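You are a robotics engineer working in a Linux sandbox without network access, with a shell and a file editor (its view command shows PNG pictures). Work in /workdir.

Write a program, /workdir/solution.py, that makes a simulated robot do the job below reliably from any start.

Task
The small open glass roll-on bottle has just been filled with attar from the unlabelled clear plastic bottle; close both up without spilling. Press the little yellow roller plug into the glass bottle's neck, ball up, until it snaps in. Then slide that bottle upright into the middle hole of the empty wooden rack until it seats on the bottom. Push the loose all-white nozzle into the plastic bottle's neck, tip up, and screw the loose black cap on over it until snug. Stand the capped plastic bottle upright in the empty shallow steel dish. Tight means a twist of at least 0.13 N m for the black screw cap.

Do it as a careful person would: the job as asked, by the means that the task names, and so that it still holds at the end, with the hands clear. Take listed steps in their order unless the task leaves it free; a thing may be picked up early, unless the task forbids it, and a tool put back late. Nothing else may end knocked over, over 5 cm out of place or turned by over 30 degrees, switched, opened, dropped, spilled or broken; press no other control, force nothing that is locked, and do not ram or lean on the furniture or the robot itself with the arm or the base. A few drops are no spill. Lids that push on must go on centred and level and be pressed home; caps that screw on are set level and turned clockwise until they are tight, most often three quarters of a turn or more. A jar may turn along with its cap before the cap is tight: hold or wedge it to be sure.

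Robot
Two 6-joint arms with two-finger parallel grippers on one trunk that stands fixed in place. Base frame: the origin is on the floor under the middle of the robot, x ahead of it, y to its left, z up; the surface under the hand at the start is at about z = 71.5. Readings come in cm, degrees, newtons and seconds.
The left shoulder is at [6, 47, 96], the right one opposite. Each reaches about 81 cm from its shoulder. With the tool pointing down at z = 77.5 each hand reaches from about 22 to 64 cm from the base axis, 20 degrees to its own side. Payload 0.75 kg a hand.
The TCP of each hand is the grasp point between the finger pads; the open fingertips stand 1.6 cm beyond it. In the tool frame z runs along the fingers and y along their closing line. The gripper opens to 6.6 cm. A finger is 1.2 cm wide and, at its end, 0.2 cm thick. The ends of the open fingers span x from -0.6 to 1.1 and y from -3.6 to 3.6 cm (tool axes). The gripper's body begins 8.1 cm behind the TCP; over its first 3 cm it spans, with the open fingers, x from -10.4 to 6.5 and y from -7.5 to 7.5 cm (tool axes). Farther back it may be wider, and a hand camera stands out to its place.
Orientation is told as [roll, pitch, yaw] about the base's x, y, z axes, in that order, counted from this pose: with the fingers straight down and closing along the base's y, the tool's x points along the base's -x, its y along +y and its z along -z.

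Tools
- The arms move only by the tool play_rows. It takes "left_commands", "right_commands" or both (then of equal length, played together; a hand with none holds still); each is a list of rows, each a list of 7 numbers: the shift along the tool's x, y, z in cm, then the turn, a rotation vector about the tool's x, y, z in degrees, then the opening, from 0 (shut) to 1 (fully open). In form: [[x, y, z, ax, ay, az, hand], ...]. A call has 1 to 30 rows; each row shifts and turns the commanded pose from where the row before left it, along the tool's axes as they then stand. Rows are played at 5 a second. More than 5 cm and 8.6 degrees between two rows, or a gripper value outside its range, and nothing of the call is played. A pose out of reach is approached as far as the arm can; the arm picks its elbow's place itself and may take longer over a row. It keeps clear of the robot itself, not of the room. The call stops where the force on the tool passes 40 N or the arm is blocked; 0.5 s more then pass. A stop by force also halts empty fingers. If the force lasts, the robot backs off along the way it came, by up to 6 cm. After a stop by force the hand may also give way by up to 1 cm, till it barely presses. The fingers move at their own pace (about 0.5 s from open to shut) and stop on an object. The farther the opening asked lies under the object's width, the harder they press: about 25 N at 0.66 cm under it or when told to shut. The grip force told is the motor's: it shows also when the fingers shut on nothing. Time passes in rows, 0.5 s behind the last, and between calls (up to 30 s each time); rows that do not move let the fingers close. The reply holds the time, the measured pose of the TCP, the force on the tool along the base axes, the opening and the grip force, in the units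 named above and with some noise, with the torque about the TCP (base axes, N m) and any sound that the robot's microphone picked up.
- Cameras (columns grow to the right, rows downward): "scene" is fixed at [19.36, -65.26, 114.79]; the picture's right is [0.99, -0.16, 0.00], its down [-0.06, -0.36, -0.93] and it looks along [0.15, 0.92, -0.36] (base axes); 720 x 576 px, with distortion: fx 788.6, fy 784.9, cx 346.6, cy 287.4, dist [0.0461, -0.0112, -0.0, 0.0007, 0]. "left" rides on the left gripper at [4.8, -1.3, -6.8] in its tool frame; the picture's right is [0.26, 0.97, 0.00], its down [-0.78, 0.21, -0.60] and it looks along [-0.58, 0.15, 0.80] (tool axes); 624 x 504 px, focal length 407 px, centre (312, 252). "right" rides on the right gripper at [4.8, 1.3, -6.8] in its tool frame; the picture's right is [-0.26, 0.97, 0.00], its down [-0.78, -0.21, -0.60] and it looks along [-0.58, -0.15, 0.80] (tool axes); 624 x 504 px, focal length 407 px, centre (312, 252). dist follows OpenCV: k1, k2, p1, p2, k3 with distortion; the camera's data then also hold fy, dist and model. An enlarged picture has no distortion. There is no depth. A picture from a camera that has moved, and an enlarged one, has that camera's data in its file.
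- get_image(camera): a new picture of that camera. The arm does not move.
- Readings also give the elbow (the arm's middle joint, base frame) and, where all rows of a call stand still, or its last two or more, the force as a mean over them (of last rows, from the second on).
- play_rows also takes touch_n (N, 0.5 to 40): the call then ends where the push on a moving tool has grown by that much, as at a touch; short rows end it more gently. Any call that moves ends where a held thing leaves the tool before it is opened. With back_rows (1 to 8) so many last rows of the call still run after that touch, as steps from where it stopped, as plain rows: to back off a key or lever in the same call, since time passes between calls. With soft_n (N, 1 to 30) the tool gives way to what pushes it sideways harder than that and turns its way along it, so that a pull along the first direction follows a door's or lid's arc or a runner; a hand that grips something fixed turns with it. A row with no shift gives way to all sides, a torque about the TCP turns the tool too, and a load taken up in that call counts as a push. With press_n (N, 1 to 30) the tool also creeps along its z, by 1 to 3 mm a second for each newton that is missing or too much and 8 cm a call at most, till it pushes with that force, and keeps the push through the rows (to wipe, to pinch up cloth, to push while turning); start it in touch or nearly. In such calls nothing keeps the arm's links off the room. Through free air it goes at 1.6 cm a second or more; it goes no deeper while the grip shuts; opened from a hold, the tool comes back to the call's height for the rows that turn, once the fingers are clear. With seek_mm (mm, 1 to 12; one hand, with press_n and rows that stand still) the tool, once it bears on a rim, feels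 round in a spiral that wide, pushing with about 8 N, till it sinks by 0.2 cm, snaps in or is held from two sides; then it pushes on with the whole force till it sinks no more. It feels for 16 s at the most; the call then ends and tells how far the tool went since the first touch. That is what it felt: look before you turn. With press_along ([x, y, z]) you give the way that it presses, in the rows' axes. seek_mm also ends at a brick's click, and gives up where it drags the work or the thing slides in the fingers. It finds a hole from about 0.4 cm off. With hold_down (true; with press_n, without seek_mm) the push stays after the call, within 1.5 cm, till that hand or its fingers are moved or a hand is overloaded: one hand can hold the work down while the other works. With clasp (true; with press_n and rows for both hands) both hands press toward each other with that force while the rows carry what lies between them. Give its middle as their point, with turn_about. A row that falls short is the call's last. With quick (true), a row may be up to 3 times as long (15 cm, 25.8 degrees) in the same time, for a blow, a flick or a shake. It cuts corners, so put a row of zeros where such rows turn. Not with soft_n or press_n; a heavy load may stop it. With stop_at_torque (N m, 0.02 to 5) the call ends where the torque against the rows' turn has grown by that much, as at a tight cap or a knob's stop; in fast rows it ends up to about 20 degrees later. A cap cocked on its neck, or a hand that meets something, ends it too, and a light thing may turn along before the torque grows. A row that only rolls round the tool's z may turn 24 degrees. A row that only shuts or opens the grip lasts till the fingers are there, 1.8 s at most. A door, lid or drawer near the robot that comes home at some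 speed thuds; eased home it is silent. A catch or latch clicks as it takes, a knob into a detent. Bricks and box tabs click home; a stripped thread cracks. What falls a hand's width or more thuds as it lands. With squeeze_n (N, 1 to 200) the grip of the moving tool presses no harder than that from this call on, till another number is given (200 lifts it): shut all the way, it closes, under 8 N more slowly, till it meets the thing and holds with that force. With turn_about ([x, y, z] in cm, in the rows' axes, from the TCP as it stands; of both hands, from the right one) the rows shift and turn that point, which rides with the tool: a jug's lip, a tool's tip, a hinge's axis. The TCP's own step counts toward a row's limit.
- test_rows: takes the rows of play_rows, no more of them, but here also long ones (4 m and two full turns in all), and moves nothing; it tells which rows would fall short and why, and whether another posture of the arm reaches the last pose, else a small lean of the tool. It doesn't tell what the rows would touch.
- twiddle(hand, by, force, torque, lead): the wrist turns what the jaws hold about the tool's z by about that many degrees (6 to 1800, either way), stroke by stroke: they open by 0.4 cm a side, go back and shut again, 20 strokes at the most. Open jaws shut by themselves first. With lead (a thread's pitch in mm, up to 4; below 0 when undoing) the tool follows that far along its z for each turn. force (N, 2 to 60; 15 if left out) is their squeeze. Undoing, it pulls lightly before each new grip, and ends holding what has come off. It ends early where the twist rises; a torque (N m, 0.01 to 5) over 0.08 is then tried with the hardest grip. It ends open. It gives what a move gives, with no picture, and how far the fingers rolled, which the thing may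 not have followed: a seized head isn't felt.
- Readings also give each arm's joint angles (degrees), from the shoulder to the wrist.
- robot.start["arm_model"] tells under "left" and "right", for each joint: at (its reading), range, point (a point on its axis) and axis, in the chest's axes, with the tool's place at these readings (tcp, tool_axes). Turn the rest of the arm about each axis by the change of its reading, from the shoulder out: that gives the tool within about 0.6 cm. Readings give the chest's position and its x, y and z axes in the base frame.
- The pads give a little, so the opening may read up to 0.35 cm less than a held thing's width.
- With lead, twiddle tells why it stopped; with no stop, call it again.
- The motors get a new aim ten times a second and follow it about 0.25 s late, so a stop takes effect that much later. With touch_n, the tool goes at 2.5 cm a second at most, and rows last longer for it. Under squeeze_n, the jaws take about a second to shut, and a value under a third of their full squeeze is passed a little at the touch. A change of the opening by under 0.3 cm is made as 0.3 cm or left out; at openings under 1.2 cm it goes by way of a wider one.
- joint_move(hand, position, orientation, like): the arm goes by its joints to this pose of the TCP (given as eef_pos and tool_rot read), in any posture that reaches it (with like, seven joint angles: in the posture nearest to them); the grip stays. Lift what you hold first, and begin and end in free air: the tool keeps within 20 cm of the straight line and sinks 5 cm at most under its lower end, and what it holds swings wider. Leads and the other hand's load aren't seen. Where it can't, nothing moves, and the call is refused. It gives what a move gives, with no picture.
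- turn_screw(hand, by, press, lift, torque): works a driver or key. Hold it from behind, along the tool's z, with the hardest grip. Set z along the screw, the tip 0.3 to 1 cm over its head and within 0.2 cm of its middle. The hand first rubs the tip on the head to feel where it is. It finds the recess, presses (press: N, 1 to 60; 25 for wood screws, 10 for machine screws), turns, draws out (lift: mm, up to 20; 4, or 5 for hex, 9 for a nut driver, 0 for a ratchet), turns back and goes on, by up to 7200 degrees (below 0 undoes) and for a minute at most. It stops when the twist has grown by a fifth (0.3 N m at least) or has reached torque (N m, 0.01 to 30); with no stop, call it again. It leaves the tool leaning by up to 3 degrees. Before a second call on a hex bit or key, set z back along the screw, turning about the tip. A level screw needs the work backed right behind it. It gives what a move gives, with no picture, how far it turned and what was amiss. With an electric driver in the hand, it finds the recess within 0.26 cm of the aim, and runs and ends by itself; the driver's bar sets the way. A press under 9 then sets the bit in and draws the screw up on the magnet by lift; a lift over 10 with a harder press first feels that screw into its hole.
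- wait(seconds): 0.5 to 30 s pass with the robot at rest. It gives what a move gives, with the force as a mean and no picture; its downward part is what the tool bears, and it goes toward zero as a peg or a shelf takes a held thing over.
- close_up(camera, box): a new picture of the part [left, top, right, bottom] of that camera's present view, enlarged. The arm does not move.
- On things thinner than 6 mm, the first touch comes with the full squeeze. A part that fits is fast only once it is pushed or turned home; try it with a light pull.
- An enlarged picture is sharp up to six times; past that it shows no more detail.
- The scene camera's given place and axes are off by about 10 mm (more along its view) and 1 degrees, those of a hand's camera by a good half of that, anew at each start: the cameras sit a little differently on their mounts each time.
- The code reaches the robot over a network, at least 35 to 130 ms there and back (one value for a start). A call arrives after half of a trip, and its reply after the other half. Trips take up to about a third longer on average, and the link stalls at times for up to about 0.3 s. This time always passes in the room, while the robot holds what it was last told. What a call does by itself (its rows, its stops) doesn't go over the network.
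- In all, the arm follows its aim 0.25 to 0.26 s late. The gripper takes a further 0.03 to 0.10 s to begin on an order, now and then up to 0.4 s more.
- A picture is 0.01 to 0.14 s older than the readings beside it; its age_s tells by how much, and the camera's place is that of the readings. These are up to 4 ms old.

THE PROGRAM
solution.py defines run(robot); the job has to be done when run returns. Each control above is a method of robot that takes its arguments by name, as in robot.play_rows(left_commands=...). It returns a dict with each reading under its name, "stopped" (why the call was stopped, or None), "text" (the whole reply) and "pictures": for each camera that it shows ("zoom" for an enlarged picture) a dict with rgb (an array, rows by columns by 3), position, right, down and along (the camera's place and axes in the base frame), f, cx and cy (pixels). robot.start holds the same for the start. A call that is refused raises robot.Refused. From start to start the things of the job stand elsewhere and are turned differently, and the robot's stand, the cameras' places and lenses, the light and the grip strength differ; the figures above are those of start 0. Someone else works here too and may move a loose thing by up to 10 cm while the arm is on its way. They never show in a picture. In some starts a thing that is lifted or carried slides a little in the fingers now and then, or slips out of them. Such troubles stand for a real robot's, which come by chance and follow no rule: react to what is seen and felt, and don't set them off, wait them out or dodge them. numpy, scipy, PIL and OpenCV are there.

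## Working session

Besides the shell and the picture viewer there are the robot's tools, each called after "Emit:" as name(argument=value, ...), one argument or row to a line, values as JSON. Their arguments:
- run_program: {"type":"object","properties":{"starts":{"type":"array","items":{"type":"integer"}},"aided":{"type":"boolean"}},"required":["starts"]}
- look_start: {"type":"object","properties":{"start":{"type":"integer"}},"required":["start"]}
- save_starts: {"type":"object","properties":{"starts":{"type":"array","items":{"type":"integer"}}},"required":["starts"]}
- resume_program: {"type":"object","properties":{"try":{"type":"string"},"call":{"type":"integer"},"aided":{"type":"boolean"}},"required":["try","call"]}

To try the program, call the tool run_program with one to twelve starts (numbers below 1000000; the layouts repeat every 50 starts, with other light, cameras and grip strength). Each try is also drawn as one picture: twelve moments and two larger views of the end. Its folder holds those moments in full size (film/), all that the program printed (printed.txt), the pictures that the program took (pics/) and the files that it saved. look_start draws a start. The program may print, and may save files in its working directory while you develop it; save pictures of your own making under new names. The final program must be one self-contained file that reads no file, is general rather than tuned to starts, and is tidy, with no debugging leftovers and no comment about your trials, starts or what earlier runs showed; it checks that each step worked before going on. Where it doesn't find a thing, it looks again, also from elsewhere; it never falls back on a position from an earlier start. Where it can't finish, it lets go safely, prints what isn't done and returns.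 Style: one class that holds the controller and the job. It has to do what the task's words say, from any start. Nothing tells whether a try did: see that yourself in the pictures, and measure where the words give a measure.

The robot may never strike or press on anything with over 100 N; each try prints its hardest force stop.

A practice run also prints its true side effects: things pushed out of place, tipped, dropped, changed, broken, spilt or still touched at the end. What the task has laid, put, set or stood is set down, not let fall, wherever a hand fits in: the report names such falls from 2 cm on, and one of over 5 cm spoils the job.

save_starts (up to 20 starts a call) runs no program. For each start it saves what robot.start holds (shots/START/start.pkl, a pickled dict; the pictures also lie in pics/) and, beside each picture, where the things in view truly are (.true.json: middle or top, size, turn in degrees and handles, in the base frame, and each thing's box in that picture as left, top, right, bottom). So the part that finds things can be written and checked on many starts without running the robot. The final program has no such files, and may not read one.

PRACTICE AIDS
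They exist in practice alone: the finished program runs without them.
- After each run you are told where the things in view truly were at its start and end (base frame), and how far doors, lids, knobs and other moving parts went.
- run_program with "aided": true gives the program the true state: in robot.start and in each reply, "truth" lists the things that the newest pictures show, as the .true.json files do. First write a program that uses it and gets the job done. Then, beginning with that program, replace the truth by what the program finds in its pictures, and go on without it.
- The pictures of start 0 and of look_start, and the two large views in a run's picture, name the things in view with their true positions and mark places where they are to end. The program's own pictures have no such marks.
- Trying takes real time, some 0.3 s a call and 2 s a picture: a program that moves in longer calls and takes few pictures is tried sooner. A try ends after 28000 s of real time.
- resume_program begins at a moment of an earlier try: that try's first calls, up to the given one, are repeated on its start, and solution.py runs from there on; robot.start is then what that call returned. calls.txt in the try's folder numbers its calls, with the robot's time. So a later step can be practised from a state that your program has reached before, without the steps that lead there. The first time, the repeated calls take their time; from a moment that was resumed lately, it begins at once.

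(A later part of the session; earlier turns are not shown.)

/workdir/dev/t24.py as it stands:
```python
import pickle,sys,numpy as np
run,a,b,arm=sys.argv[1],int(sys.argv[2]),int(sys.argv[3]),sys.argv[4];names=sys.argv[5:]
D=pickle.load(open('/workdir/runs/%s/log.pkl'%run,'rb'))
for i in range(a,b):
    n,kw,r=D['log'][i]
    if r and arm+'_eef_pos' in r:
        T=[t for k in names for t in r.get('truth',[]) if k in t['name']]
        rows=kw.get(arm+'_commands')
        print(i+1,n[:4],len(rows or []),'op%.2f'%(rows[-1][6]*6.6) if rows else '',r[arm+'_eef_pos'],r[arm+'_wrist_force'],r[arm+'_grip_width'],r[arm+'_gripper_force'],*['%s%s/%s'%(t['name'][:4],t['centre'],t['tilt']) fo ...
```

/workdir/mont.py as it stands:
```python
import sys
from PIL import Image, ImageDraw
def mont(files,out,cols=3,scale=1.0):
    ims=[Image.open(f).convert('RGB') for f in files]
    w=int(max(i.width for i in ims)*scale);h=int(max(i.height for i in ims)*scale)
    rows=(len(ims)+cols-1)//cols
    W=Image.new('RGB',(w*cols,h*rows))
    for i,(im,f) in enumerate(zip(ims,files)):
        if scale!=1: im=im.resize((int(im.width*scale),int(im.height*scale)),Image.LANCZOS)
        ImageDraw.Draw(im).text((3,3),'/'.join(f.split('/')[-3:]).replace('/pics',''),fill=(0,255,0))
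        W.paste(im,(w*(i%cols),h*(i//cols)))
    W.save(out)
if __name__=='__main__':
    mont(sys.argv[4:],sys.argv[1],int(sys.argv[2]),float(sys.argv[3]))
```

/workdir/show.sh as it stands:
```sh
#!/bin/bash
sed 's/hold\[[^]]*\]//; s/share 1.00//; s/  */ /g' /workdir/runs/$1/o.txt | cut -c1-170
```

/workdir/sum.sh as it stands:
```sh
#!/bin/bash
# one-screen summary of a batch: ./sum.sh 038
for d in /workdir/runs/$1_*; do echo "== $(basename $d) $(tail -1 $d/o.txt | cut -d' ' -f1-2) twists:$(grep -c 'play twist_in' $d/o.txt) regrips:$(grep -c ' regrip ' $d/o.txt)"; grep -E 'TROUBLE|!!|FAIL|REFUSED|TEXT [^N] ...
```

Emit:
run_program(
  starts=[358,389,392,396,356,357,360,361,362,363],
  aided=true,
)

```text
start 358: the program ran to its end; ended at 679 s after 534 calls; force stops 0; side effects: none; picture: runs/055_start358/film.png
truly, at the start (base frame, cm): roller plug middle [48.0, 11.0, 72.3], turned -90.0 degrees; roll-on bottle middle [35.5, 8.8, 74.8], turned -27.0 degrees; third rack hole top [58.0, 11.0, 72.3], turned -90.0 degrees; plain plastic bottle middle [31.8, -7.1, 76.1], turned -168.0 degrees; steel drip dish middle [54.5, -6.0, 72.4], turned -90.0 degrees; black screw cap middle [43.0, -11.0, 72.8], turned -90.0 degrees; white nozzle middle [43.0, 15.0, 72.6], turned -90.0 degrees; tester card middle [63.0, -14.0, 71.5], turned -95.0 degrees
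truly, at the end (base frame, cm): roller plug middle [58.3, 10.6, 78.9], turned -17.0 degrees; roll-on bottle middle [58.3, 10.6, 75.6], turned 18.0 degrees; third rack hole top [58.1, 10.8, 72.3], turned -90.0 degrees; plain plastic bottle middle [54.3, -6.2, 76.5], turned 55.0 degrees; steel drip dish middle [54.5, -6.0, 72.4], turned -90.0 degrees; tester card middle [41.0, -50.0, 71.5], turned -90.0 degrees; kitchen scale tare button middle [59.9, -61.0, 73.4], slid to -0.0 (shut 0.0, open 0.2); small glass beaker middle [64.0, -28.0, 74.4], turned -90.0 degrees; sponge middle [66.0, -39.5, 72.8]
truly, parts that move: syringe plunger slides from 0 (shut) to 58 (open) mm: -0 at the start, -0 to -0 on the way, -0 at the end; kitchen scale tare button slides from 0 (shut) to 2 (open) mm: -0 at the start, -0 to -0 on the way, -0 at the end
Trouble: the left hand can't reach [28.0, 42.0, 96.0].

start 389: the program ran to its end; ended at 725 s after 567 calls; force stops 0; side effects: none; picture: runs/055_start389/film.png
truly, at the start (base frame, cm): roller plug middle [48.0, 11.0, 72.3], turned -90.0 degrees; roll-on bottle middle [30.7, -2.2, 74.8], turned -38.0 degrees; third rack hole top [58.0, 11.0, 72.3], turned -90.0 degrees; plain plastic bottle middle [37.0, -3.5, 76.1], turned -84.0 degrees; steel drip dish middle [54.5, -6.0, 72.4], turned -90.0 degrees; black screw cap middle [43.0, -11.0, 72.8], turned -90.0 degrees; white nozzle middle [43.0, 15.0, 72.6], turned -90.0 degrees
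truly, at the end (base frame, cm): roller plug middle [57.9, 11.1, 78.9], turned 14.0 degrees; roll-on bottle middle [57.9, 11.1, 75.6], turned -27.0 degrees; third rack hole top [58.0, 11.0, 72.3], turned -90.0 degrees; plain plastic bottle middle [54.6, -6.0, 76.5], turned 140.0 degrees; steel drip dish middle [54.5, -6.0, 72.4], turned -90.0 degrees; tester card middle [41.0, -50.0, 71.5], turned -90.0 degrees; kitchen scale tare button middle [59.9, -61.0, 73.4], slid to -0.0 (shut 0.0, open 0.2)
truly, parts that move: syringe plunger slides from 0 (shut) to 58 (open) mm: -0 at the start, -0 to -0 on the way, -0 at the end; kitchen scale tare button slides from 0 (shut) to 2 (open) mm: -0 at the start, -0 to -0 on the way, -0 at the end
Trouble: the glass bottle isn't where it was.

start 392: the program ran to its end; ended at 538 s after 421 calls; force stops 0; side effects: none; picture: runs/055_start392/film.png
truly, at the start (base frame, cm): roller plug middle [38.0, 6.0, 72.3], turned -90.0 degrees; roll-on bottle middle [28.7, 8.2, 74.8], turned -93.0 degrees; third rack hole top [48.0, 6.0, 72.3], turned -90.0 degrees; plain plastic bottle middle [34.3, -23.4, 76.1], turned 129.0 degrees; steel drip dish middle [44.5, -11.0, 72.4], turned -90.0 degrees; black screw cap middle [33.0, -16.0, 72.8], turned -90.0 degrees; white nozzle middle [33.0, 10.0, 72.6], turned -90.0 degrees; bottle rack middle [48.0, 6.0, 73.0], turned -90.0 degrees; tester card middle [53.0, -19.0, 71.5], turned -95.0 degrees; small glass beaker middle [54.0, -33.0, 74.4], turned -90.0 degrees; felt pen middle [51.4, 21.1, 71.9], turned 8.0 degrees
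truly, at the end (base frame, cm): roller plug middle [48.1, 6.0, 78.9], turned -86.0 degrees; roll-on bottle middle [48.1, 6.0, 75.6], turned -79.0 degrees; third rack hole top [48.0, 6.0, 72.3], turned -90.0 degrees; plain plastic bottle middle [44.4, -11.3, 76.5], turned 20.0 degrees; steel drip dish middle [44.5, -11.0, 72.4], turned -90.0 degrees; tester card middle [31.0, -55.0, 71.5], turned -90.0 degrees; small glass beaker middle [54.0, -33.0, 74.4], turned -90.0 degrees; sponge middle [56.0, -44.5, 72.8]; black screw cap middle [44.4, -11.3, 81.2], turned 169.0 degrees; kitchen scale tare button middle [49.9, -66.0, 73.4], slid to -0.0 (shut 0.0, open 0.2); felt pen middle [51.4, 21.1, 71.9], turned 8.0 degrees; tester card middle [53.0, -19.0, 71.5], turned -95.0 degrees; kitchen scale middle [58.5, -60.5, 72.4], turned -90.0 degrees; syringe middle [58.6, 22.2, 72.4], turned -96.0 degrees; syringe plunger middle [58.4, 20.3, 72.4], slid to -0.0 (shut 0.0, open 5.8)
truly, parts that move: syringe plunger slides from 0 (shut) to 58 (open) mm: -0 at the start, -0 to -0 on the way, -0 at the end; kitchen scale tare button slides from 0 (shut) to 2 (open) mm: -0 at the start, -0 to -0 on the way, -0 at the end

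start 396: the program ran to its end; ended at 720 s after 545 calls; force stops 1, the hardest at 45 N; side effects: none; picture: runs/055_start396/film.png
truly, at the start (base frame, cm): roller plug middle [48.0, 11.0, 72.3], turned -90.0 degrees; roll-on bottle middle [29.6, 2.4, 74.8], turned -72.0 degrees; third rack hole top [58.0, 11.0, 72.3], turned -90.0 degrees; plain plastic bottle middle [41.6, -17.7, 76.1], turned 113.0 degrees; steel drip dish middle [54.5, -6.0, 72.4], turned -90.0 degrees; black screw cap middle [43.0, -11.0, 72.8], turned -90.0 degrees; white nozzle middle [43.0, 15.0, 72.6], turned -90.0 degrees; tester card middle [63.0, -14.0, 71.5], turned -95.0 degrees; small glass beaker middle [64.0, -28.0, 74.4], turned -90.0 degrees; bottle rack middle [58.0, 11.0, 73.0], turned -90.0 degrees; tester card middle [41.0, -50.0, 71.5], turned -90.0 degrees; small steel funnel middle [74.0, -23.5, 73.5], turned -90.0 degrees; sponge middle [66.0, -39.5, 72.8]
truly, at the end (base frame, cm): roller plug middle [57.9, 11.0, 78.9], turned -6.0 degrees; roll-on bottle middle [57.9, 11.0, 75.6], turned -21.0 degrees; third rack hole top [58.0, 11.0, 72.3], turned -90.0 degrees; plain plastic bottle middle [54.7, -5.9, 76.5], turned -11.0 degrees; steel drip dish middle [54.5, -6.0, 72.4], turned -90.0 degrees; tester card middle [41.0, -50.0, 71.5], turned -90.0 degrees; kitchen scale tare button middle [59.9, -61.0, 73.4], slid to -0.0 (shut 0.0, open 0.2); felt pen middle [61.4, 26.1, 71.9], turned 8.0 degrees
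truly, parts that move: syringe plunger slides from 0 (shut) to 58 (open) mm: -0 at the start, -0 to -0 on the way, -0 at the end; kitchen scale tare button slides from 0 (shut) to 2 (open) mm: -0 at the start, -0 to -0 on the way, -0 at the end
Trouble: the plug wasn't gripped properly.

start 356: the program ran to its end; ended at 967 s after 771 calls; force stops 0; side effects: none; picture: runs/055_start356/film.png
truly, at the start (base frame, cm): roller plug middle [38.0, 16.0, 72.3], turned -90.0 degrees; roll-on bottle middle [41.3, 7.1, 74.8], turned 119.0 degrees; third rack hole top [48.0, 16.0, 72.3], turned -90.0 degrees; plain plastic bottle middle [31.4, -12.8, 76.1], turned 71.0 degrees; steel drip dish middle [44.5, -1.0, 72.4], turned -90.0 degrees; black screw cap middle [33.0, -6.0, 72.8], turned -90.0 degrees; white nozzle middle [33.0, 20.0, 72.6], turned -90.0 degrees; tester card middle [53.0, -9.0, 71.5], turned -95.0 degrees; bottle rack middle [48.0, 16.0, 73.0], turned -90.0 degrees; small glass beaker middle [54.0, -23.0, 74.4], turned -90.0 degrees; felt pen middle [51.4, 31.1, 71.9], turned 8.0 degrees; small steel funnel middle [64.0, -18.5, 73.5], turned -90.0 degrees
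truly, at the end (base frame, cm): roller plug middle [47.5, 16.3, 78.9], turned -69.0 degrees; roll-on bottle middle [47.5, 16.3, 75.6], turned 144.0 degrees; third rack hole top [47.7, 16.1, 72.3], turned -90.0 degrees; plain plastic bottle middle [40.8, -6.5, 76.5], turned -70.0 degrees; steel drip dish middle [40.9, -6.1, 72.4], turned -92.0 degrees; tester card middle [31.0, -45.0, 71.5], turned -90.0 degrees; kitchen scale tare button middle [49.9, -56.0, 73.4], slid to -0.0 (shut 0.0, open 0.2); sponge middle [56.0, -34.5, 72.8]; felt pen middle [51.4, 31.1, 71.9], turned 8.0 degrees; small glass beaker middle [54.0, -23.0, 74.4], turned -90.0 degrees; kitchen scale middle [58.5, -50.5, 72.4], turned -90.0 degrees; black screw cap middle [40.8, -6.5, 81.2], turned 71.0 degrees; bottle rack middle [47.7, 16.1, 73.0], turned -90.0 degrees; syringe middle [58.6, 32.2, 72.4], turned -96.0 degrees; syringe plunger middle [58.4, 30.3, 72.4], slid to -0.0 (shut 0.0, open 5.8)
truly, parts that move: syringe plunger slides from 0 (shut) to 58 (open) mm: -0 at the start, -0 to -0 on the way, -0 at the end; kitchen scale tare button slides from 0 (shut) to 2 (open) mm: -0 at the start, -0 to -0 on the way, -0 at the end
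Trouble: the pictures don't agree on where the arms are.
Trouble: the pictures don't agree on where the arms are.
Trouble: the glass bottle doesn't go into the rack.

start 357: the program ran to its end; ended at 535 s after 445 calls; force stops 0; side effects: none; picture: runs/055_start357/film.png
truly, at the start (base frame, cm): roller plug middle [38.0, 11.0, 72.3], turned -90.0 degrees; roll-on bottle middle [40.8, 2.6, 74.8], turned 118.0 degrees; third rack hole top [48.0, 11.0, 72.3], turned -90.0 degrees; plain plastic bottle middle [25.7, -9.4, 76.1], turned 89.0 degrees; steel drip dish middle [44.5, -6.0, 72.4], turned -90.0 degrees; black screw cap middle [33.0, -11.0, 72.8], turned -90.0 degrees; white nozzle middle [33.0, 15.0, 72.6], turned -90.0 degrees; tester card middle [53.0, -14.0, 71.5], turned -95.0 degrees; bottle rack middle [48.0, 11.0, 73.0], turned -90.0 degrees; small glass beaker middle [54.0, -28.0, 74.4], turned -90.0 degrees; felt pen middle [51.4, 26.1, 71.9], turned 8.0 degrees; small steel funnel middle [64.0, -23.5, 73.5], turned -90.0 degrees; syringe plunger middle [58.4, 25.3, 72.4], slid to -0.0 (shut 0.0, open 5.8); syringe middle [58.6, 27.2, 72.4], turned -96.0 degrees
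truly, at the end (base frame, cm): roller plug middle [47.8, 11.3, 78.9], turned 177.0 degrees; roll-on bottle middle [47.8, 11.3, 75.6], turned 31.0 degrees; third rack hole top [48.0, 11.1, 72.3], turned -90.0 degrees; plain plastic bottle middle [44.5, -6.0, 76.5], turned -39.0 degrees; steel drip dish middle [44.5, -6.0, 72.4], turned -90.0 degrees; tester card middle [31.0, -50.0, 71.5], turned -90.0 degrees; gold cap middle [50.0, 50.2, 73.0], turned -90.0 degrees; gold cap middle [51.0, 53.1, 73.0], turned -90.0 degrees; gold cap middle [52.5, 51.0, 73.0], turned -90.0 degrees; steel cap dish middle [52.5, 51.0, 72.3], turned -90.0 degrees; sponge middle [56.0, -39.5, 72.8]; gold cap middle [55.0, 50.2, 73.0], turned -90.0 degrees; gold cap middle [54.0, 53.1, 73.0], turned -90.0 degrees; kitchen scale tare button middle [49.9, -61.0, 73.4], slid to -0.0 (shut 0.0, open 0.2); felt pen middle [51.4, 26.1, 71.9], turned 8.0 degrees; kitchen scale middle [58.5, -55.5, 72.4], turned -90.0 degrees
truly, parts that move: syringe plunger slides from 0 (shut) to 58 (open) mm: -0 at the start, -0 to -0 on the way, -0 at the end; kitchen scale tare button slides from 0 (shut) to 2 (open) mm: -0 at the start, -0 to -0 on the way, -0 at the end

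start 360: the program ran to its end; ended at 533 s after 424 calls; force stops 0; side effects: none; picture: runs/055_start360/film.png
truly, at the start (base frame, cm): roller plug middle [38.0, 16.0, 72.3], turned -90.0 degrees; roll-on bottle middle [33.2, 14.2, 74.8], turned 151.0 degrees; third rack hole top [48.0, 16.0, 72.3], turned -90.0 degrees; plain plastic bottle middle [26.3, -7.6, 76.1], turned 53.0 degrees; steel drip dish middle [44.5, -1.0, 72.4], turned -90.0 degrees; black screw cap middle [33.0, -6.0, 72.8], turned -90.0 degrees; white nozzle middle [33.0, 20.0, 72.6], turned -90.0 degrees; bottle rack middle [48.0, 16.0, 73.0], turned -90.0 degrees; felt pen middle [51.4, 31.1, 71.9], turned 8.0 degrees; syringe plunger middle [58.4, 30.3, 72.4], slid to -0.0 (shut 0.0, open 5.8); syringe middle [58.6, 32.2, 72.4], turned -96.0 degrees; tester card middle [53.0, -9.0, 71.5], turned -95.0 degrees; gold cap middle [50.0, 55.2, 73.0], turned -90.0 degrees; small glass beaker middle [54.0, -23.0, 74.4], turned -90.0 degrees; gold cap middle [52.5, 56.0, 73.0], turned -90.0 degrees; gold cap middle [55.0, 55.2, 73.0], turned -90.0 degrees
truly, at the end (base frame, cm): roller plug middle [48.0, 15.9, 78.9], turned 52.0 degrees; roll-on bottle middle [48.0, 15.9, 75.6], turned 176.0 degrees; third rack hole top [48.0, 16.0, 72.3], turned -90.0 degrees; plain plastic bottle middle [44.4, -1.1, 76.5], turned -78.0 degrees; steel drip dish middle [44.5, -1.0, 72.4], turned -90.0 degrees; tester card middle [31.0, -45.0, 71.5], turned -90.0 degrees; gold cap middle [50.0, 55.2, 73.0], turned -90.0 degrees; kitchen scale tare button middle [49.9, -56.0, 73.4], slid to -0.0 (shut 0.0, open 0.2); felt pen middle [51.4, 31.1, 71.9], turned 8.0 degrees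; gold cap middle [51.0, 58.1, 73.0], turned -90.0 degrees; gold cap middle [52.5, 56.0, 73.0], turned -90.0 degrees; steel cap dish middle [52.5, 56.0, 72.3], turned -90.0 degrees; sponge middle [56.0, -34.5, 72.8]; gold cap middle [55.0, 55.2, 73.0], turned -90.0 degrees; gold cap middle [54.0, 58.1, 73.0], turned -90.0 degrees; small glass beaker middle [54.0, -23.0, 74.4], turned -90.0 degrees
truly, parts that move: syringe plunger slides from 0 (shut) to 58 (open) mm: -0 at the start, -0 to -0 on the way, -0 at the end; kitchen scale tare button slides from 0 (shut) to 2 (open) mm: -0 at the start, -0 to -0 on the way, -0 at the end

start 361: the program ran to its end; ended at 465 s after 390 calls; force stops 0; side effects: none; picture: runs/055_start361/film.png
truly, at the start (base frame, cm): roller plug middle [38.0, 16.0, 72.3], turned -90.0 degrees; roll-on bottle middle [33.5, 13.5, 74.8], turned -148.0 degrees; third rack hole top [48.0, 16.0, 72.3], turned -90.0 degrees; plain plastic bottle middle [25.3, 10.5, 76.1], turned 165.0 degrees; steel drip dish middle [44.5, -1.0, 72.4], turned -90.0 degrees; black screw cap middle [33.0, -6.0, 72.8], turned -90.0 degrees; bottle rack middle [48.0, 16.0, 73.0], turned -90.0 degrees; tester card middle [53.0, -9.0, 71.5], turned -95.0 degrees; white nozzle middle [33.0, 20.0, 72.6], turned -90.0 degrees; small glass beaker middle [54.0, -23.0, 74.4], turned -90.0 degrees; felt pen middle [51.4, 31.1, 71.9], turned 8.0 degrees; small steel funnel middle [64.0, -18.5, 73.5], turned -90.0 degrees; syringe plunger middle [58.4, 30.4, 72.4], slid to -0.0 (shut 0.0, open 5.8); syringe middle [58.5, 32.2, 72.4], turned -96.0 degrees; gold cap middle [50.0, 55.2, 73.0], turned -90.0 degrees
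truly, at the end (base frame, cm): roller plug middle [48.0, 16.0, 78.9], turned 36.0 degrees; roll-on bottle middle [48.0, 16.0, 75.6], turned -121.0 degrees; third rack hole top [48.0, 16.0, 72.3], turned -90.0 degrees; plain plastic bottle middle [44.3, -1.2, 76.5], turned -29.0 degrees; steel drip dish middle [44.5, -1.0, 72.4], turned -90.0 degrees; tester card middle [31.0, -45.0, 71.5], turned -90.0 degrees; kitchen scale tare button middle [49.9, -56.0, 73.4], slid to -0.0 (shut 0.0, open 0.2); felt pen middle [51.4, 31.1, 71.9], turned 8.0 degrees; sponge middle [56.0, -34.5, 72.8]; small glass beaker middle [54.0, -23.0, 74.4], turned -90.0 degrees; kitchen scale middle [58.5, -50.5, 72.4], turned -90.0 degrees; syringe middle [58.5, 32.2, 72.4], turned -96.0 degrees; bottle rack middle [48.0, 16.0, 73.0], turned -90.0 degrees; syringe plunger middle [58.4, 30.4, 72.4], slid to -0.0 (shut 0.0, open 5.8)
truly, parts that move: syringe plunger slides from 0 (shut) to 58 (open) mm: -0 at the start, -0 to -0 on the way, -0 at the end; kitchen scale tare button slides from 0 (shut) to 2 (open) mm: -0 at the start, -0 to -0 on the way, -0 at the end; atomiser button slides from 0 (shut) to 6 (open) mm: -0 at the start, -0 to -0 on the way, -0 at the end

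start 362: the program ran to its end; ended at 627 s after 521 calls; force stops 0; side effects: none; picture: runs/055_start362/film.png
truly, at the start (base frame, cm): roller plug middle [38.0, 11.0, 72.3], turned -90.0 degrees; roll-on bottle middle [38.1, 2.7, 74.8], turned 174.0 degrees; third rack hole top [48.0, 11.0, 72.3], turned -90.0 degrees; plain plastic bottle middle [24.5, -11.1, 76.1], turned -129.0 degrees; steel drip dish middle [44.5, -6.0, 72.4], turned -90.0 degrees; black screw cap middle [33.0, -11.0, 72.8], turned -90.0 degrees; white nozzle middle [33.0, 15.0, 72.6], turned -90.0 degrees; tester card middle [53.0, -14.0, 71.5], turned -95.0 degrees; small glass beaker middle [54.0, -28.0, 74.4], turned -90.0 degrees; bottle rack middle [48.0, 11.0, 73.0], turned -90.0 degrees; small steel funnel middle [64.0, -23.5, 73.5], turned -90.0 degrees
truly, at the end (base frame, cm): roller plug middle [48.0, 10.9, 78.9], turned -115.0 degrees; roll-on bottle middle [48.0, 10.9, 75.6], turned -160.0 degrees; third rack hole top [48.0, 11.0, 72.3], turned -90.0 degrees; plain plastic bottle middle [38.4, -5.1, 76.5], turned 5.0 degrees; steel drip dish middle [38.3, -5.1, 72.4], turned -90.0 degrees; tester card middle [31.0, -50.0, 71.5], turned -90.0 degrees; sponge middle [56.0, -39.5, 72.8]; small glass beaker middle [54.0, -28.0, 74.4], turned -90.0 degrees; kitchen scale tare button middle [49.9, -61.0, 73.4], slid to -0.0 (shut 0.0, open 0.2); felt pen middle [51.4, 26.1, 71.9], turned 8.0 degrees; black screw cap middle [38.4, -5.1, 81.2], turned 163.0 degrees; kitchen scale middle [58.5, -55.5, 72.4], turned -90.0 degrees; syringe middle [58.6, 27.2, 72.4], turned -96.0 degrees; syringe plunger middle [58.4, 25.3, 72.4], slid to -0.0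 (shut 0.0, open 5.8); bottle rack middle [48.0, 11.0, 73.0], turned -90.0 degrees
truly, parts that move: kitchen scale tare button slides from 0 (shut) to 2 (open) mm: -0 at the start, -0 to -0 on the way, -0 at the end; syringe plunger slides from 0 (shut) to 58 (open) mm: -0 at the start, -0 to -0 on the way, -0 at the end
Trouble: the dish isn't where it was.

start 363: the program ran to its end; ended at 726 s after 592 calls; force stops 0; side effects: none; picture: runs/055_start363/film.png
truly, at the start (base frame, cm): roller plug middle [38.0, 6.0, 72.3], turned -90.0 degrees; roll-on bottle middle [25.8, -4.0, 74.8], turned -179.0 degrees; third rack hole top [48.0, 6.0, 72.3], turned -90.0 degrees; plain plastic bottle middle [34.1, -6.8, 76.1], turned 1.0 degrees; steel drip dish middle [44.3, -16.3, 72.4], turned 175.0 degrees; white nozzle middle [33.0, 10.0, 72.6], turned -90.0 degrees; bottle rack middle [48.0, 6.0, 73.0], turned -90.0 degrees; black screw cap middle [33.0, -16.0, 72.8], turned -90.0 degrees; felt pen middle [51.4, 21.1, 71.9], turned 8.0 degrees; syringe plunger middle [58.4, 20.3, 72.4], slid to -0.0 (shut 0.0, open 5.8); syringe middle [58.6, 22.2, 72.4], turned -96.0 degrees; tester card middle [53.0, -19.0, 71.5], turned -95.0 degrees; small glass beaker middle [54.0, -33.0, 74.4], turned -90.0 degrees
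truly, at the end (base frame, cm): roller plug middle [47.9, 6.0, 78.9], turned -72.0 degrees; roll-on bottle middle [47.9, 6.0, 75.6], turned -102.0 degrees; third rack hole top [48.0, 6.0, 72.3], turned -90.0 degrees; plain plastic bottle middle [44.2, -16.5, 76.5], turned -134.0 degrees; steel drip dish middle [44.3, -16.3, 72.4], turned 175.0 degrees; tester card middle [31.0, -55.0, 71.5], turned -90.0 degrees; black screw cap middle [44.2, -16.5, 81.2], turned 160.0 degrees; white nozzle middle [44.2, -16.5, 81.1], turned 100.0 degrees; small glass beaker middle [54.0, -33.0, 74.4], turned -90.0 degrees; sponge middle [56.0, -44.5, 72.8]; kitchen scale tare button middle [49.9, -66.0, 73.4], slid to -0.0 (shut 0.0, open 0.2); tester card middle [53.0, -19.0, 71.5], turned -95.0 degrees; kitchen scale middle [58.5, -60.5, 72.4], turned -90.0 degrees; small steel funnel middle [64.0, -28.5, 73.5], turned -90.0 degrees
truly, parts that move: syringe plunger slides from 0 (shut) to 58 (open) mm: -0 at the start, -0 to -0 on the way, -0 at the end; kitchen scale tare button slides from 0 (shut) to 2 (open) mm: -0 at the start, -0 to -0 on the way, -0 at the end
Trouble: the plastic bottle slipped from the fingers.
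```

```bash
cd /workdir && ./sum.sh 055 8; for d in runs/055_*; do tail -1 $d/o.txt | cut -d' ' -f4- | sed 's/, /,/g' | cut -c1-190; done; python3 dev/t25.py 055 | cut -c1-110
```

```text
== 055_start356 #771 t967 twists:29 regrips:1
#94 t115 TROUBLE survey the pictures don't agree on where the arms are learn_errors:892 < survey:844
#188 t241 TROUBLE survey the pictures don't agree on where the arms are learn_errors:892 < survey:844
#347 t437 !!MOVED dish [44.5 -1. 72.4] dish[43.0, -3.1, 72.4]/0 [ 25.89 -41.94 95.94] [42.32 6.29 75.34]
#348 t438 !!MOVED dish [43. -3.1 72.4] dish[40.9, -6.1, 72.4]/0 [ 25.89 -41.94 95.94] [42.17 6.44 75.24]
#369 t473 TROUBLE rack_glass the glass bottle doesn't go into the rack rack_glass:1314
== 055_start357 #445 t535 twists:18 regrips:1
== 055_start358 #534 t679 twists:18 regrips:1
#377 t487 REFUSED joint_move it found no way there; nothing moved
#380 t491 TROUBLE dish_plastic the left hand can't reach [28.0, 42.0, 96.0] move:708 < travel:784 < park:793 < inspect:913 < fetch:1187 < dish_plastic
== 055_start360 #424 t533 twists:15 regrips:1
== 055_start361 #390 t465 twists:14 regrips:1
== 055_start362 #521 t627 twists:18 regrips:1
#152 t184 !!MOVED dish [44.5 -6. 72.4] dish[39.8, -5.3, 72.4]/0 [ 28.51 -42.41 96.3 ] [38.62 2.48 76.44]
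#153 t184 !!MOVED dish [39.8 -5.3 72.4] dish[38.3, -5.1, 72.4]/0 [ 28.51 -42.41 96.3 ] [38.58 2.51 76.33]
#378 t469 TROUBLE dish_plastic the dish isn't where it was measure:909 < inspect:919 < fetch:1187 < dish_plastic:1370
== 055_start363 #592 t726 twists:19 regrips:1
#249 t298 TEXT stopped in row 5 (right hand): the held thing left the tool; the commanded pose is now the measured one 
#249 t298 TROUBLE fit_nozzle the plastic bottle slipped from the fingers check_hold:1093 < move:714 < travel:784 < haul:1112 < bring:1143 < fit_nozzle
#416 t505 !!SLID nozzle 0.24 [30.09 -1.71 79.95] nozz[30.7, -1.5, 80.9]/3 w0.50 F[-10.1, 21.8, 0.5] Mz-0.01
== 055_start389 #567 t725 twists:16 regrips:1
#132 t168 TROUBLE plug_glass the glass bottle isn't where it was measure:909 < enter:1197 < press_in:1233 < plug_glass:1307
== 055_start392 #421 t538 twists:19 regrips:1
== 055_start396 #545 t720 twists:19 regrips:1
#121 t157 TEXT stopped in row 1 (left hand): the force on the tool passed its limit at 45 N (the readings are from after the stop); the commanded pose
#125 t162 TROUBLE plug_glass the plug wasn't gripped properly take:1075 < pick:1061 < press_in:1231 < plug_glass:1307
plug[47.5,16.3,78.9]/0 glas[47.5,16.3,75.6]/0 rack[47.7,16.1,73.0]/0 nozz[40.8,-6.5,81.1]/0 plas[40.8,-6.5,76.5]/0 cap[40.8,-6.5,81.2]/0 dish[40.9,-6.1,72.4]/0
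plug[47.8,11.3,78.9]/0 glas[47.8,11.3,75.6]/0 rack[48.0,11.1,73.0]/0 nozz[44.5,-6.0,81.1]/0 plas[44.5,-6.0,76.5]/0 cap[44.5,-6.0,81.2]/0 dish[44.5,-6.0,72.4]/0
plug[58.3,10.6,78.9]/0 glas[58.3,10.6,75.6]/0 rack[58.1,10.8,73.0]/0 nozz[54.3,-6.2,81.1]/0 plas[54.3,-6.2,76.5]/0 cap[54.3,-6.2,81.2]/0 dish[54.5,-6.0,72.4]/0
plug[48.0,15.9,78.9]/0 glas[48.0,15.9,75.6]/0 rack[48.0,16.0,73.0]/0 nozz[44.4,-1.1,81.1]/0 plas[44.4,-1.1,76.5]/0 cap[44.4,-1.1,81.2]/0 dish[44.5,-1.0,72.4]/0
plug[48.0,16.0,78.9]/0 glas[48.0,16.0,75.6]/0 rack[48.0,16.0,73.0]/0 nozz[44.3,-1.2,81.1]/0 plas[44.3,-1.2,76.5]/0 cap[44.3,-1.2,81.2]/0 dish[44.5,-1.0,72.4]/0
plug[48.0,10.9,78.9]/0 glas[48.0,10.9,75.6]/0 rack[48.0,11.0,73.0]/0 nozz[38.4,-5.1,81.1]/0 plas[38.4,-5.1,76.5]/0 cap[38.4,-5.1,81.2]/0 dish[38.3,-5.1,72.4]/0
plug[47.9,6.0,78.9]/0 glas[47.9,6.0,75.6]/0 rack[48.0,6.0,73.0]/0 nozz[44.2,-16.5,81.1]/0 plas[44.2,-16.5,76.5]/0 cap[44.2,-16.5,81.2]/0 dish[44.3,-16.3,72.4]/0
plug[57.9,11.1,78.9]/0 glas[57.9,11.1,75.6]/0 rack[58.0,11.0,73.0]/0 nozz[54.6,-6.0,81.1]/0 plas[54.6,-6.0,76.5]/0 cap[54.6,-6.0,81.2]/0 dish[54.5,-6.0,72.4]/0
plug[48.1,6.0,78.9]/0 glas[48.1,6.0,75.6]/0 rack[48.0,6.0,73.0]/0 nozz[44.4,-11.3,81.1]/0 plas[44.4,-11.3,76.5]/0 cap[44.4,-11.3,81.2]/0 dish[44.5,-11.0,72.4]/0
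plug[57.9,11.0,78.9]/0 glas[57.9,11.0,75.6]/0 rack[58.0,11.0,73.0]/0 nozz[54.7,-5.9,81.1]/0 plas[54.7,-5.9,76.5]/0 cap[54.7,-5.9,81.2]/0 dish[54.5,-6.0,72.4]/0
cap right 055_start356 -171 bias [-0.02  0.06] before [-0.02  0.1 ] after1 [-0.02  0.1 ] calls 2
cap right 055_start357 -172 bias [-0.2   0.05] before [-0.2  -0.03] after1 [-0.09 -0.11] calls 3
cap right 055_start358 -174 bias [ 0.04 -0.04] before [ 0.  0.] after1 [ 0.  0.] calls 2
cap right 055_start360 -171 bias [ 0.09  0.02] before [ 0.21 -0.07] after1 [ 0.08  0.11] calls 2
cap right 055_start361 -170 bias [-0.03  0.07] before [ 0.08  0.12] after1 [-0.02  0.1 ] calls 2
cap right 055_start362 -172 bias [-0.06  0.  ] before [-0.1  -0.01] after1 [-0.01  0.1 ] calls 2
cap right 055_start363 -173 bias [ 0.06 -0.01] before [-0.01  0.1 ] after1 [ 0.1   0.01] calls 3
cap right 055_start389 -174 bias [-0.  0.] before [ 0.  0.] after1 [ 0.1   0.01] calls 2
cap right 055_start392 -173 bias [-0.02  0.06] before [ 0.1   0.01] after1 [-0.01  0.1 ] calls 3
cap right 055_start396 -174 bias [ 0.   -0.07] before [-0.1  -0.01] after1 [ 0.01 -0.1 ] calls 2
nozz left 055_start356  -64 bias [-0.08  0.06] before [-0.04  0.09] after1 [-0.27  0.09] calls 5
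nozz left 055_start357  -65 bias [-0.09  0.01] before [-0.09 -0.04] after1 [-0.09 -0.04] calls 3
nozz left 055_start358  -62 bias [-0.13 -0.01] before [ 0.  0.] after1 [-0.18 -0.09] calls 4
nozz left 055_start360  -64 bias [-0.01 -0.02] before [-0.09 -0.04] after1 [ 0.09  0.04] calls 1
nozz left 055_start361  -63 bias [-0.09  0.02] before [ 0.  0.] after1 [ 0.  0.] calls 1
nozz left 055_start362  -65 bias [-0.07  0.02] before [ 0.  0.] after1 [-0.04  0.09] calls 2
nozz left 055_start363  -64 bias [ 0.17 -0.01] before [ 0.13 -0.05] after1 [ 0.13 -0.05] calls 4
nozz left 055_start389  -62 bias [ 0.03 -0.01] before [ 0.  0.] after1 [ 0.05 -0.09] calls 1
nozz left 055_start392  -64 bias [-0.13 -0.02] before [-0.18 -0.09] after1 [-0.09 -0.04] calls 5
nozz left 055_start396  -62 bias [ 0.   -0.02] before [-0.09 -0.05] after1 [-0.09 -0.05] calls 4
plug left 055_start356  -48 bias [-0.04  0.01] before [ 0.  0.] after1 [ 0.07  0.07] calls 1
plug left 055_start357  -52 bias [ 0.01  0.03] before [ 0.  0.] after1 [ 0.22  0.04] calls 1
plug left 055_start358  -53 bias [ 0.02 -0.01] before [ 0.06 -0.08] after1 [ 0.14 -0.02] calls 2
plug left 055_start360  -50 bias [ 0.05 -0.01] before [ 0.21 -0.09] after1 [ 0.14 -0.01] calls 1
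plug left 055_start361  -51 bias [ 0.08  0.04] before [ 0.08  0.06] after1 [ 0.22  0.05] calls 1
plug left 055_start362  -99 bias [ 0.01  0.03] before [ 0.02  0.1 ] after1 [ 0.08 -0.11] calls 2
plug left 055_start363  -65 bias [-0.    0.03] before [ 0.  0.] after1 [-0.05 -0.13] calls 2
plug left 055_start389   12 bias [ 0.02  0.01] before [-0.02  0.1 ] after1 [-0.02  0.1 ] calls 3
plug left 055_start392  -60 bias [ 0.02  0.01] before [ 0.  0.] after1 [ 0.27 -0.07] calls 1
plug left 055_start396  -62 bias [-0.04  0.01] before [-0.09 -0.05] after1 [ 0.05 -0.09] calls 2
('cap', 'right') 10 [-0.01  0.01] [ 0.08  0.04]
('nozz', 'left') 10 [-0.04  0.  ] [ 0.09  0.02]
('plug', 'left') 10 [ 0.01  0.01] [ 0.03  0.02]
```

```bash
cd /workdir && ./show.sh 055_start356 | grep -E "calibrate|stock" | head -14; ./show.sh 055_start356 | awk -F'[# ]' '$2>=340 && $2<=376'
```

```text
#94 t115 calibrate 0.29 [7, 27] max sigma [1.8, 2.0]
#94 t115 stock dish [2.94 0.22] plug [2.6 0.07] nozz [ 2.57 -0.02] cap [ 2.92 -0.13]
#94 t115 calibrate 7.35 [48, 72] max sigma [3.8, 2.6]
#94 t115 calibrate 2.05 [34, 72] max sigma [4.8, 2.7]
#188 t241 calibrate 0.34 [7, 27] max sigma [1.8, 2.3]
#188 t241 stock dish [3. 0.15] plug [2.66 0.08] nozz [2.59 0. ] cap [2.91 0.26]
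#188 t241 calibrate 4.01 [42, 66] max sigma [4.5, 2.6]
#188 t241 calibrate 1.85 [32, 66] max sigma [4.8, 2.6]
#282 t365 calibrate 0.31 [12, 32] max sigma [2.3, 2.5]
#282 t365 stock dish [ 0.56 -0.62] plug [ 1.05 -0.5 ] nozz [ 1.17 -0.33] cap [ 0.56 -0.28]
#282 t365 calibrate 0.55 [61, 76] max sigma [2.1, 2.6]
#282 t365 calibrate 0.57 [60, 76] max sigma [2.1, 2.5]
#282 t365 stock dish [ 0.58 -0.94] plug [ 1.06 -0.73] nozz [ 1.15 -0.57] cap [ 0.48 -0.61] plas [ 0.16 -0.46] glas [ 0.76 -0.84]
#474 t604 stock dish [ 0.43 -0.78] nozz [ 1.16 -0.57] cap [ 0.45 -0.6 ] plas [ 0.16 -0.41] glas [ 0.83 -0.83]
#347 t437 !!MOVED dish [44.5 -1. 72.4] dish[43.0, -3.1, 72.4]/0 [ 25.89 -41.94 95.94] [42.32 6.29 75.34]
#348 t438 !!MOVED dish [43. -3.1 72.4] dish[40.9, -6.1, 72.4]/0 [ 25.89 -41.94 95.94] [42.17 6.44 75.24]
#349 t439 play settle [42.12 6.42 75.25] w3.67 F[3.5, -5.0, -1.1] Mz-0.02
#349 t439 /settle [42.12 6.42 75.25] w3.67 F[3.5, -5.0, -1.1] Mz-0.02
#351 t440 measure glass bottle [42.26 6.36 71.5 ] moved [ 0.01 -0. 0. ] fit 0.82 glas[41.4, 7.2, 74.8]/0
#356 t444 play settle [42.22 6.33 75.54] w3.67 F[10.8, -11.3, -2.9] Mz0.03
#356 t444 /settle [42.22 6.33 75.54] w3.67 F[10.8, -11.3, -2.9] Mz0.03
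#358 t446 /take [42.26 6.36 71.5 ] glas[41.4, 7.3, 74.8]/0 w1.73 F[6.6, -6.7, 0.1] Mz0.03
#358 t446 haul left [49.04 15. 71.5 ] yaw-22/lean0 4.30
#361 t451 play twist_in [49. 14.83 75.63] glas[47.9, 15.9, 78.9]/0 w1.73 F[-5.0, 2.9, 2.9] Mz0.06
#362 t452 play twist_in [49.16 14.75 75.57] glas[48.0, 15.8, 78.8]/1 w1.73 F[-0.7, -0.6, 5.8] Mz0.04
#363 t455 play twist_in [49.01 15. 74.44] glas[47.9, 16.0, 77.7]/1 w1.73 F[0.8, 0.8, 1.5] Mz0.01
#364 t458 play twist_in [49.06 15.03 74.25] glas[47.9, 16.1, 77.5]/1 w1.73 F[1.1, -1.4, 2.8] Mz-0.00
#365 t461 play twist_in [49.02 14.98 74.14] glas[47.9, 16.0, 77.4]/1 w1.73 F[-5.2, 2.8, 3.6] Mz-0.01
#366 t464 play twist_in [49.04 15.1 74.03] glas[47.9, 16.1, 77.3]/1 w1.73 F[-5.4, 3.4, 2.9] Mz-0.00
#367 t467 play twist_in [48.96 15.11 73.98] glas[47.9, 16.1, 77.2]/1 w1.73 F[-7.6, 5.6, 2.8] Mz-0.00
#368 t470 play twist_in [49.03 15.04 73.85] glas[47.9, 16.1, 77.1]/1 w1.73 F[-14.6, 9.9, 2.7] Mz0.01
#369 t473 play twist_in [49.03 15.11 73.7 ] glas[47.9, 16.1, 77.0]/1 w1.73 F[1.4, -0.4, 3.6] Mz0.00
#369 t473 TROUBLE rack_glass the glass bottle doesn't go into the rack rack_glass:1314
#369 t473 clear_hands
#369 t473 haul left [42.26 6.36 71.5 ] yaw-48/lean0
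#372 t478 set_down left [42.26 6.36 71.5 ] yaw-48/lean0
#373 t479 play lower [42.32 6.37 72.6 ] glas[41.4, 7.3, 75.8]/0 w1.73 F[-3.0, 3.4, 3.5] Mz-0.04
#374 t480 play lower [42.22 6.46 72.21] glas[41.4, 7.3, 75.5]/0 w1.73 F[1.0, -0.1, 5.0] Mz-0.01
#375 t481 play lower [42.19 6.47 71.78] glas[41.3, 7.4, 75.1]/0 w1.73 F[-0.5, 0.4, 5.0] Mz-0.05
#376 t482 play lower [42.23 6.44 71.55] glas[41.4, 7.3, 74.8]/0 w1.73 F[1.1, 0.4, 9.0] Mz-0.00
```

```bash
cd /workdir && ./show.sh 055_start396 | awk -F'[# ]' '$2>=100 && $2<=126'; python3 dev/t24.py 055_start396 114 123 left "roller plug" | cut -c1-160; ./show.sh 055_start389 | awk -F'[# ]' '$2>=120 && $2<=133'
```

```text
#102 t141 measure plug [48.24 11.2 71.5 ] moved [ 0.02 -0.01 0. ] fit 0.87 plug[48.0, 11.0, 72.3]/0
#107 t145 /settle [48.29 11.24 73.33] w2.90 F[13.6, -14.1, -8.3] Mz0.02
#115 t152 play settle [48.32 11.17 72.55] w2.90 F[1.9, -3.1, -1.7] Mz0.05
#115 t152 /settle [48.32 11.17 72.55] w2.90 F[1.9, -3.1, -1.7] Mz0.05
#117 t153 measure plug [48.22 11.21 71.5 ] moved [-0.02 0.01 0. ] fit 0.87 plug[48.0, 11.0, 72.3]/0
#118 t154 play settle [48.35 11.17 72.58] w2.90 F[-2.8, 1.0, -2.4] Mz0.05
#120 t156 play settle [48.28 11.12 72.69] w2.90 F[-13.6, 10.6, -1.4] Mz0.04
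#120 t156 /settle [48.28 11.12 72.69] w2.90 F[-13.6, 10.6, -1.4] Mz0.04
#121 t157 TEXT stopped in row 1 (left hand): the force on the tool passed its limit at 45 N (the readings are from after the stop); the commanded pose is now the measured
#123 t159 play ease [48.51 11.05 71.51] plug[47.9, 10.9, 72.3]/0 w0.00 F[11.4, -9.7, -5.3] Mz0.03
#125 t162 /release [48.6 10.9 75.68] w2.90 F[-0.5, 0.4, -7.8] Mz-0.04
#125 t162 TROUBLE plug_glass the plug wasn't gripped properly take:1075 < pick:1061 < press_in:1231 < plug_glass:1307
#125 t162 clear_hands
#126 t164 survey
115 play 1 op2.86 [47.94, 10.41, 74.19] [1.9, -3.1, -1.7] 2.9 0.1 roll[48.0, 11.0, 72.3]/0
116 wait 0  [47.96, 10.41, 74.21] [2.0, -2.1, -1.4] 2.9 0.0 roll[48.0, 11.0, 72.3]/0
118 play 1 op2.86 [47.97, 10.41, 74.22] [-2.8, 1.0, -2.4] 2.9 0.0 roll[48.0, 11.0, 72.3]/0
119 play 1 op2.86 [47.87, 10.45, 74.28] [-11.2, 8.7, -1.8] 2.9 0.0 roll[48.0, 11.0, 72.3]/0
120 play 1 op2.86 [47.92, 10.37, 74.33] [-13.6, 10.6, -1.4] 2.9 0.1 roll[48.0, 11.0, 72.3]/0
121 play 1 op0.00 [48.01, 10.36, 74.74] [-12.9, 12.4, 1.4] 0.0 23.0 roll[47.9, 10.9, 72.3]/0
122 wait 0  [48.02, 10.36, 74.76] [-12.4, 10.6, 1.6] 0.0 23.5 roll[47.9, 10.9, 72.3]/0
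123 play 2 op0.00 [48.12, 10.29, 74.77] [11.4, -9.7, -5.3] 0.0 22.5 roll[47.9, 10.9, 72.3]/0
#120 t154 play settle [48.08 10.87 72.56] w2.90 F[-0.4, 1.0, -2.7] Mz-0.03
#120 t154 /settle [48.08 10.87 72.56] w2.90 F[-0.4, 1.0, -2.7] Mz-0.03
#122 t155 measure plug [48.17 10.85 71.5 ] moved [-0.02 0.01 0. ] fit 0.86 plug[48.0, 11.0, 72.3]/0
#123 t156 play settle [48.07 10.87 72.58] w2.90 F[9.9, -7.4, -1.3] Mz0.00
#123 t156 /settle [48.07 10.87 72.58] w2.90 F[9.9, -7.4, -1.3] Mz0.00
#125 t158 /take [48.14 10.93 71.5 ] plug[47.9, 11.1, 72.3]/0 w0.86 F[-1.1, 0.7, 0.7] Mz0.04
#125 t158 enter left glass bottle yaw-153/lean0 0.35
#125 t158 haul left [29.57 -3.06 71.5 ] yaw-153/lean0 7.80
#132 t168 measure glass bottle [30.82 -2.28 71.5 ] moved [-0.07 0.11 0. ] fit 0.28 glas[30.7, -2.2, 74.8]/0
#132 t168 TROUBLE plug_glass the glass bottle isn't where it was measure:909 < enter:1197 < press_in:1233 < plug_glass:1307
#132 t168 clear_hands
#132 t168 haul left [48.17 10.85 71.5 ] yaw-161/lean0
```

```bash
cd /workdir && grep -h "calibrate" runs/05[45]_*/o.txt | awk 'NR%3==1' | cut -d' ' -f4-6 | tr '\n' ';'; echo; grep -h "measure" runs/055_*/o.txt | sed 's/.*measure \([a-z]*\).*fit \([0-9.]*\) share \([0-9.]*\).*/\1 \2 \3/' | sort | awk '{if(n[$1]++<9) s[$1]=s[$1]" "$2"/"$3} END{for(k in s) print k,n[k],s[k]}'; grep "measure glass" runs/055_start389/o.txt | cut -c1-120; python3 mont.py m1.png 3 1.0 runs/055_start389/v132.jpg $(grep "measure glass" runs/055_start389/o.txt | sed -n 2p | sed 's/#\([0-9]*\) .*/runs\/055_start389\/v\1.jpg/') $(grep "measure plastic" runs/055_start392/o.txt | sed -n 4p | sed 's/#\([0-9]*\) .*/runs\/055_start392\/v\1.jpg/')
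```

```text
0.13 [22, 22];0.13 [12, 27];0.15 [17, 27];0.12 [12, 27];0.12 [12, 27];0.13 [12, 27];0.11 [12, 27];0.13 [17, 27];0.12 [17, 22];0.14 [17, 22];0.14 [17, 22];0.13 [17, 22];0.13 [17, 22];0.10 [22, 22];0.29 [7, 27];0.34 [7, 27];0.31 [12, 32];0.12 [17, 32];0.17 [17, 32];0.13 [7, 32];0.17 [17, 22];0.12 [22, 27];0.14 [12, 32];0.24 [12, 27];0.14 [27, 27];0.15 [22, 17];
dish 21  0.03/1.00 0.42/1.00 0.42/1.00 0.44/0.80 0.44/1.00 0.44/1.00 0.45/0.80 0.45/1.00 0.46/0.78
cap 40  0.42/1.00 0.57/1.00 0.64/1.00 0.65/1.00 0.65/1.00 0.65/1.00 0.66/1.00 0.66/1.00 0.67/1.00
#378 1  t469/TROUBLE
glass 53  0.28/1.00 0.56/1.00 0.62/1.00 0.64/1.00 0.64/1.00 0.66/1.00 0.66/1.00 0.67/1.00 0.67/1.00
#121 1  t157/TEXT
plastic 117  0.48/1.00 0.50/1.00 0.52/1.00 0.53/1.00 0.54/1.00 0.55/1.00 0.57/1.00 0.58/1.00 0.63/0.84
plug 36  0.68/1.00 0.72/1.00 0.74/1.00 0.75/1.00 0.76/1.00 0.77/1.00 0.78/1.00 0.79/1.00 0.80/1.00
nozzle 30  0.62/1.00 0.65/1.00 0.66/1.00 0.67/1.00 0.68/1.00 0.68/1.00 0.69/1.00 0.69/1.00 0.69/1.00
#249 1  t298/TEXT
#132 1  t168/TROUBLE
#132 t168    measure glass bottle [30.82 -2.28 71.5 ] moved [-0.07  0.11  0.  ] fit 0.28 share 1.00 glas[30.7, -2.2, 74.
#265 t347    measure glass bottle [30.88 -2.33 71.5 ] moved [-0.03 -0.01  0.  ] fit 0.70 share 1.00 glas[30.7, -2.2, 74.
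#289 t380    measure glass bottle [30.97 -2.26 71.5 ] moved [0.09 0.07 0.  ] fit 0.82 share 1.00 glas[30.8, -2.1, 74.8]/
#292 t383    measure glass bottle [30.93 -2.25 71.5 ] moved [-0.04  0.01  0.  ] fit 0.81 share 1.00 glas[30.8, -2.1, 74.
#320 t421    measure glass bottle [58.15 10.97 72.3 ] moved [0.19 0.08 0.  ] fit 0.78 share 1.00 glas[57.9, 11.1, 75.6]/
```

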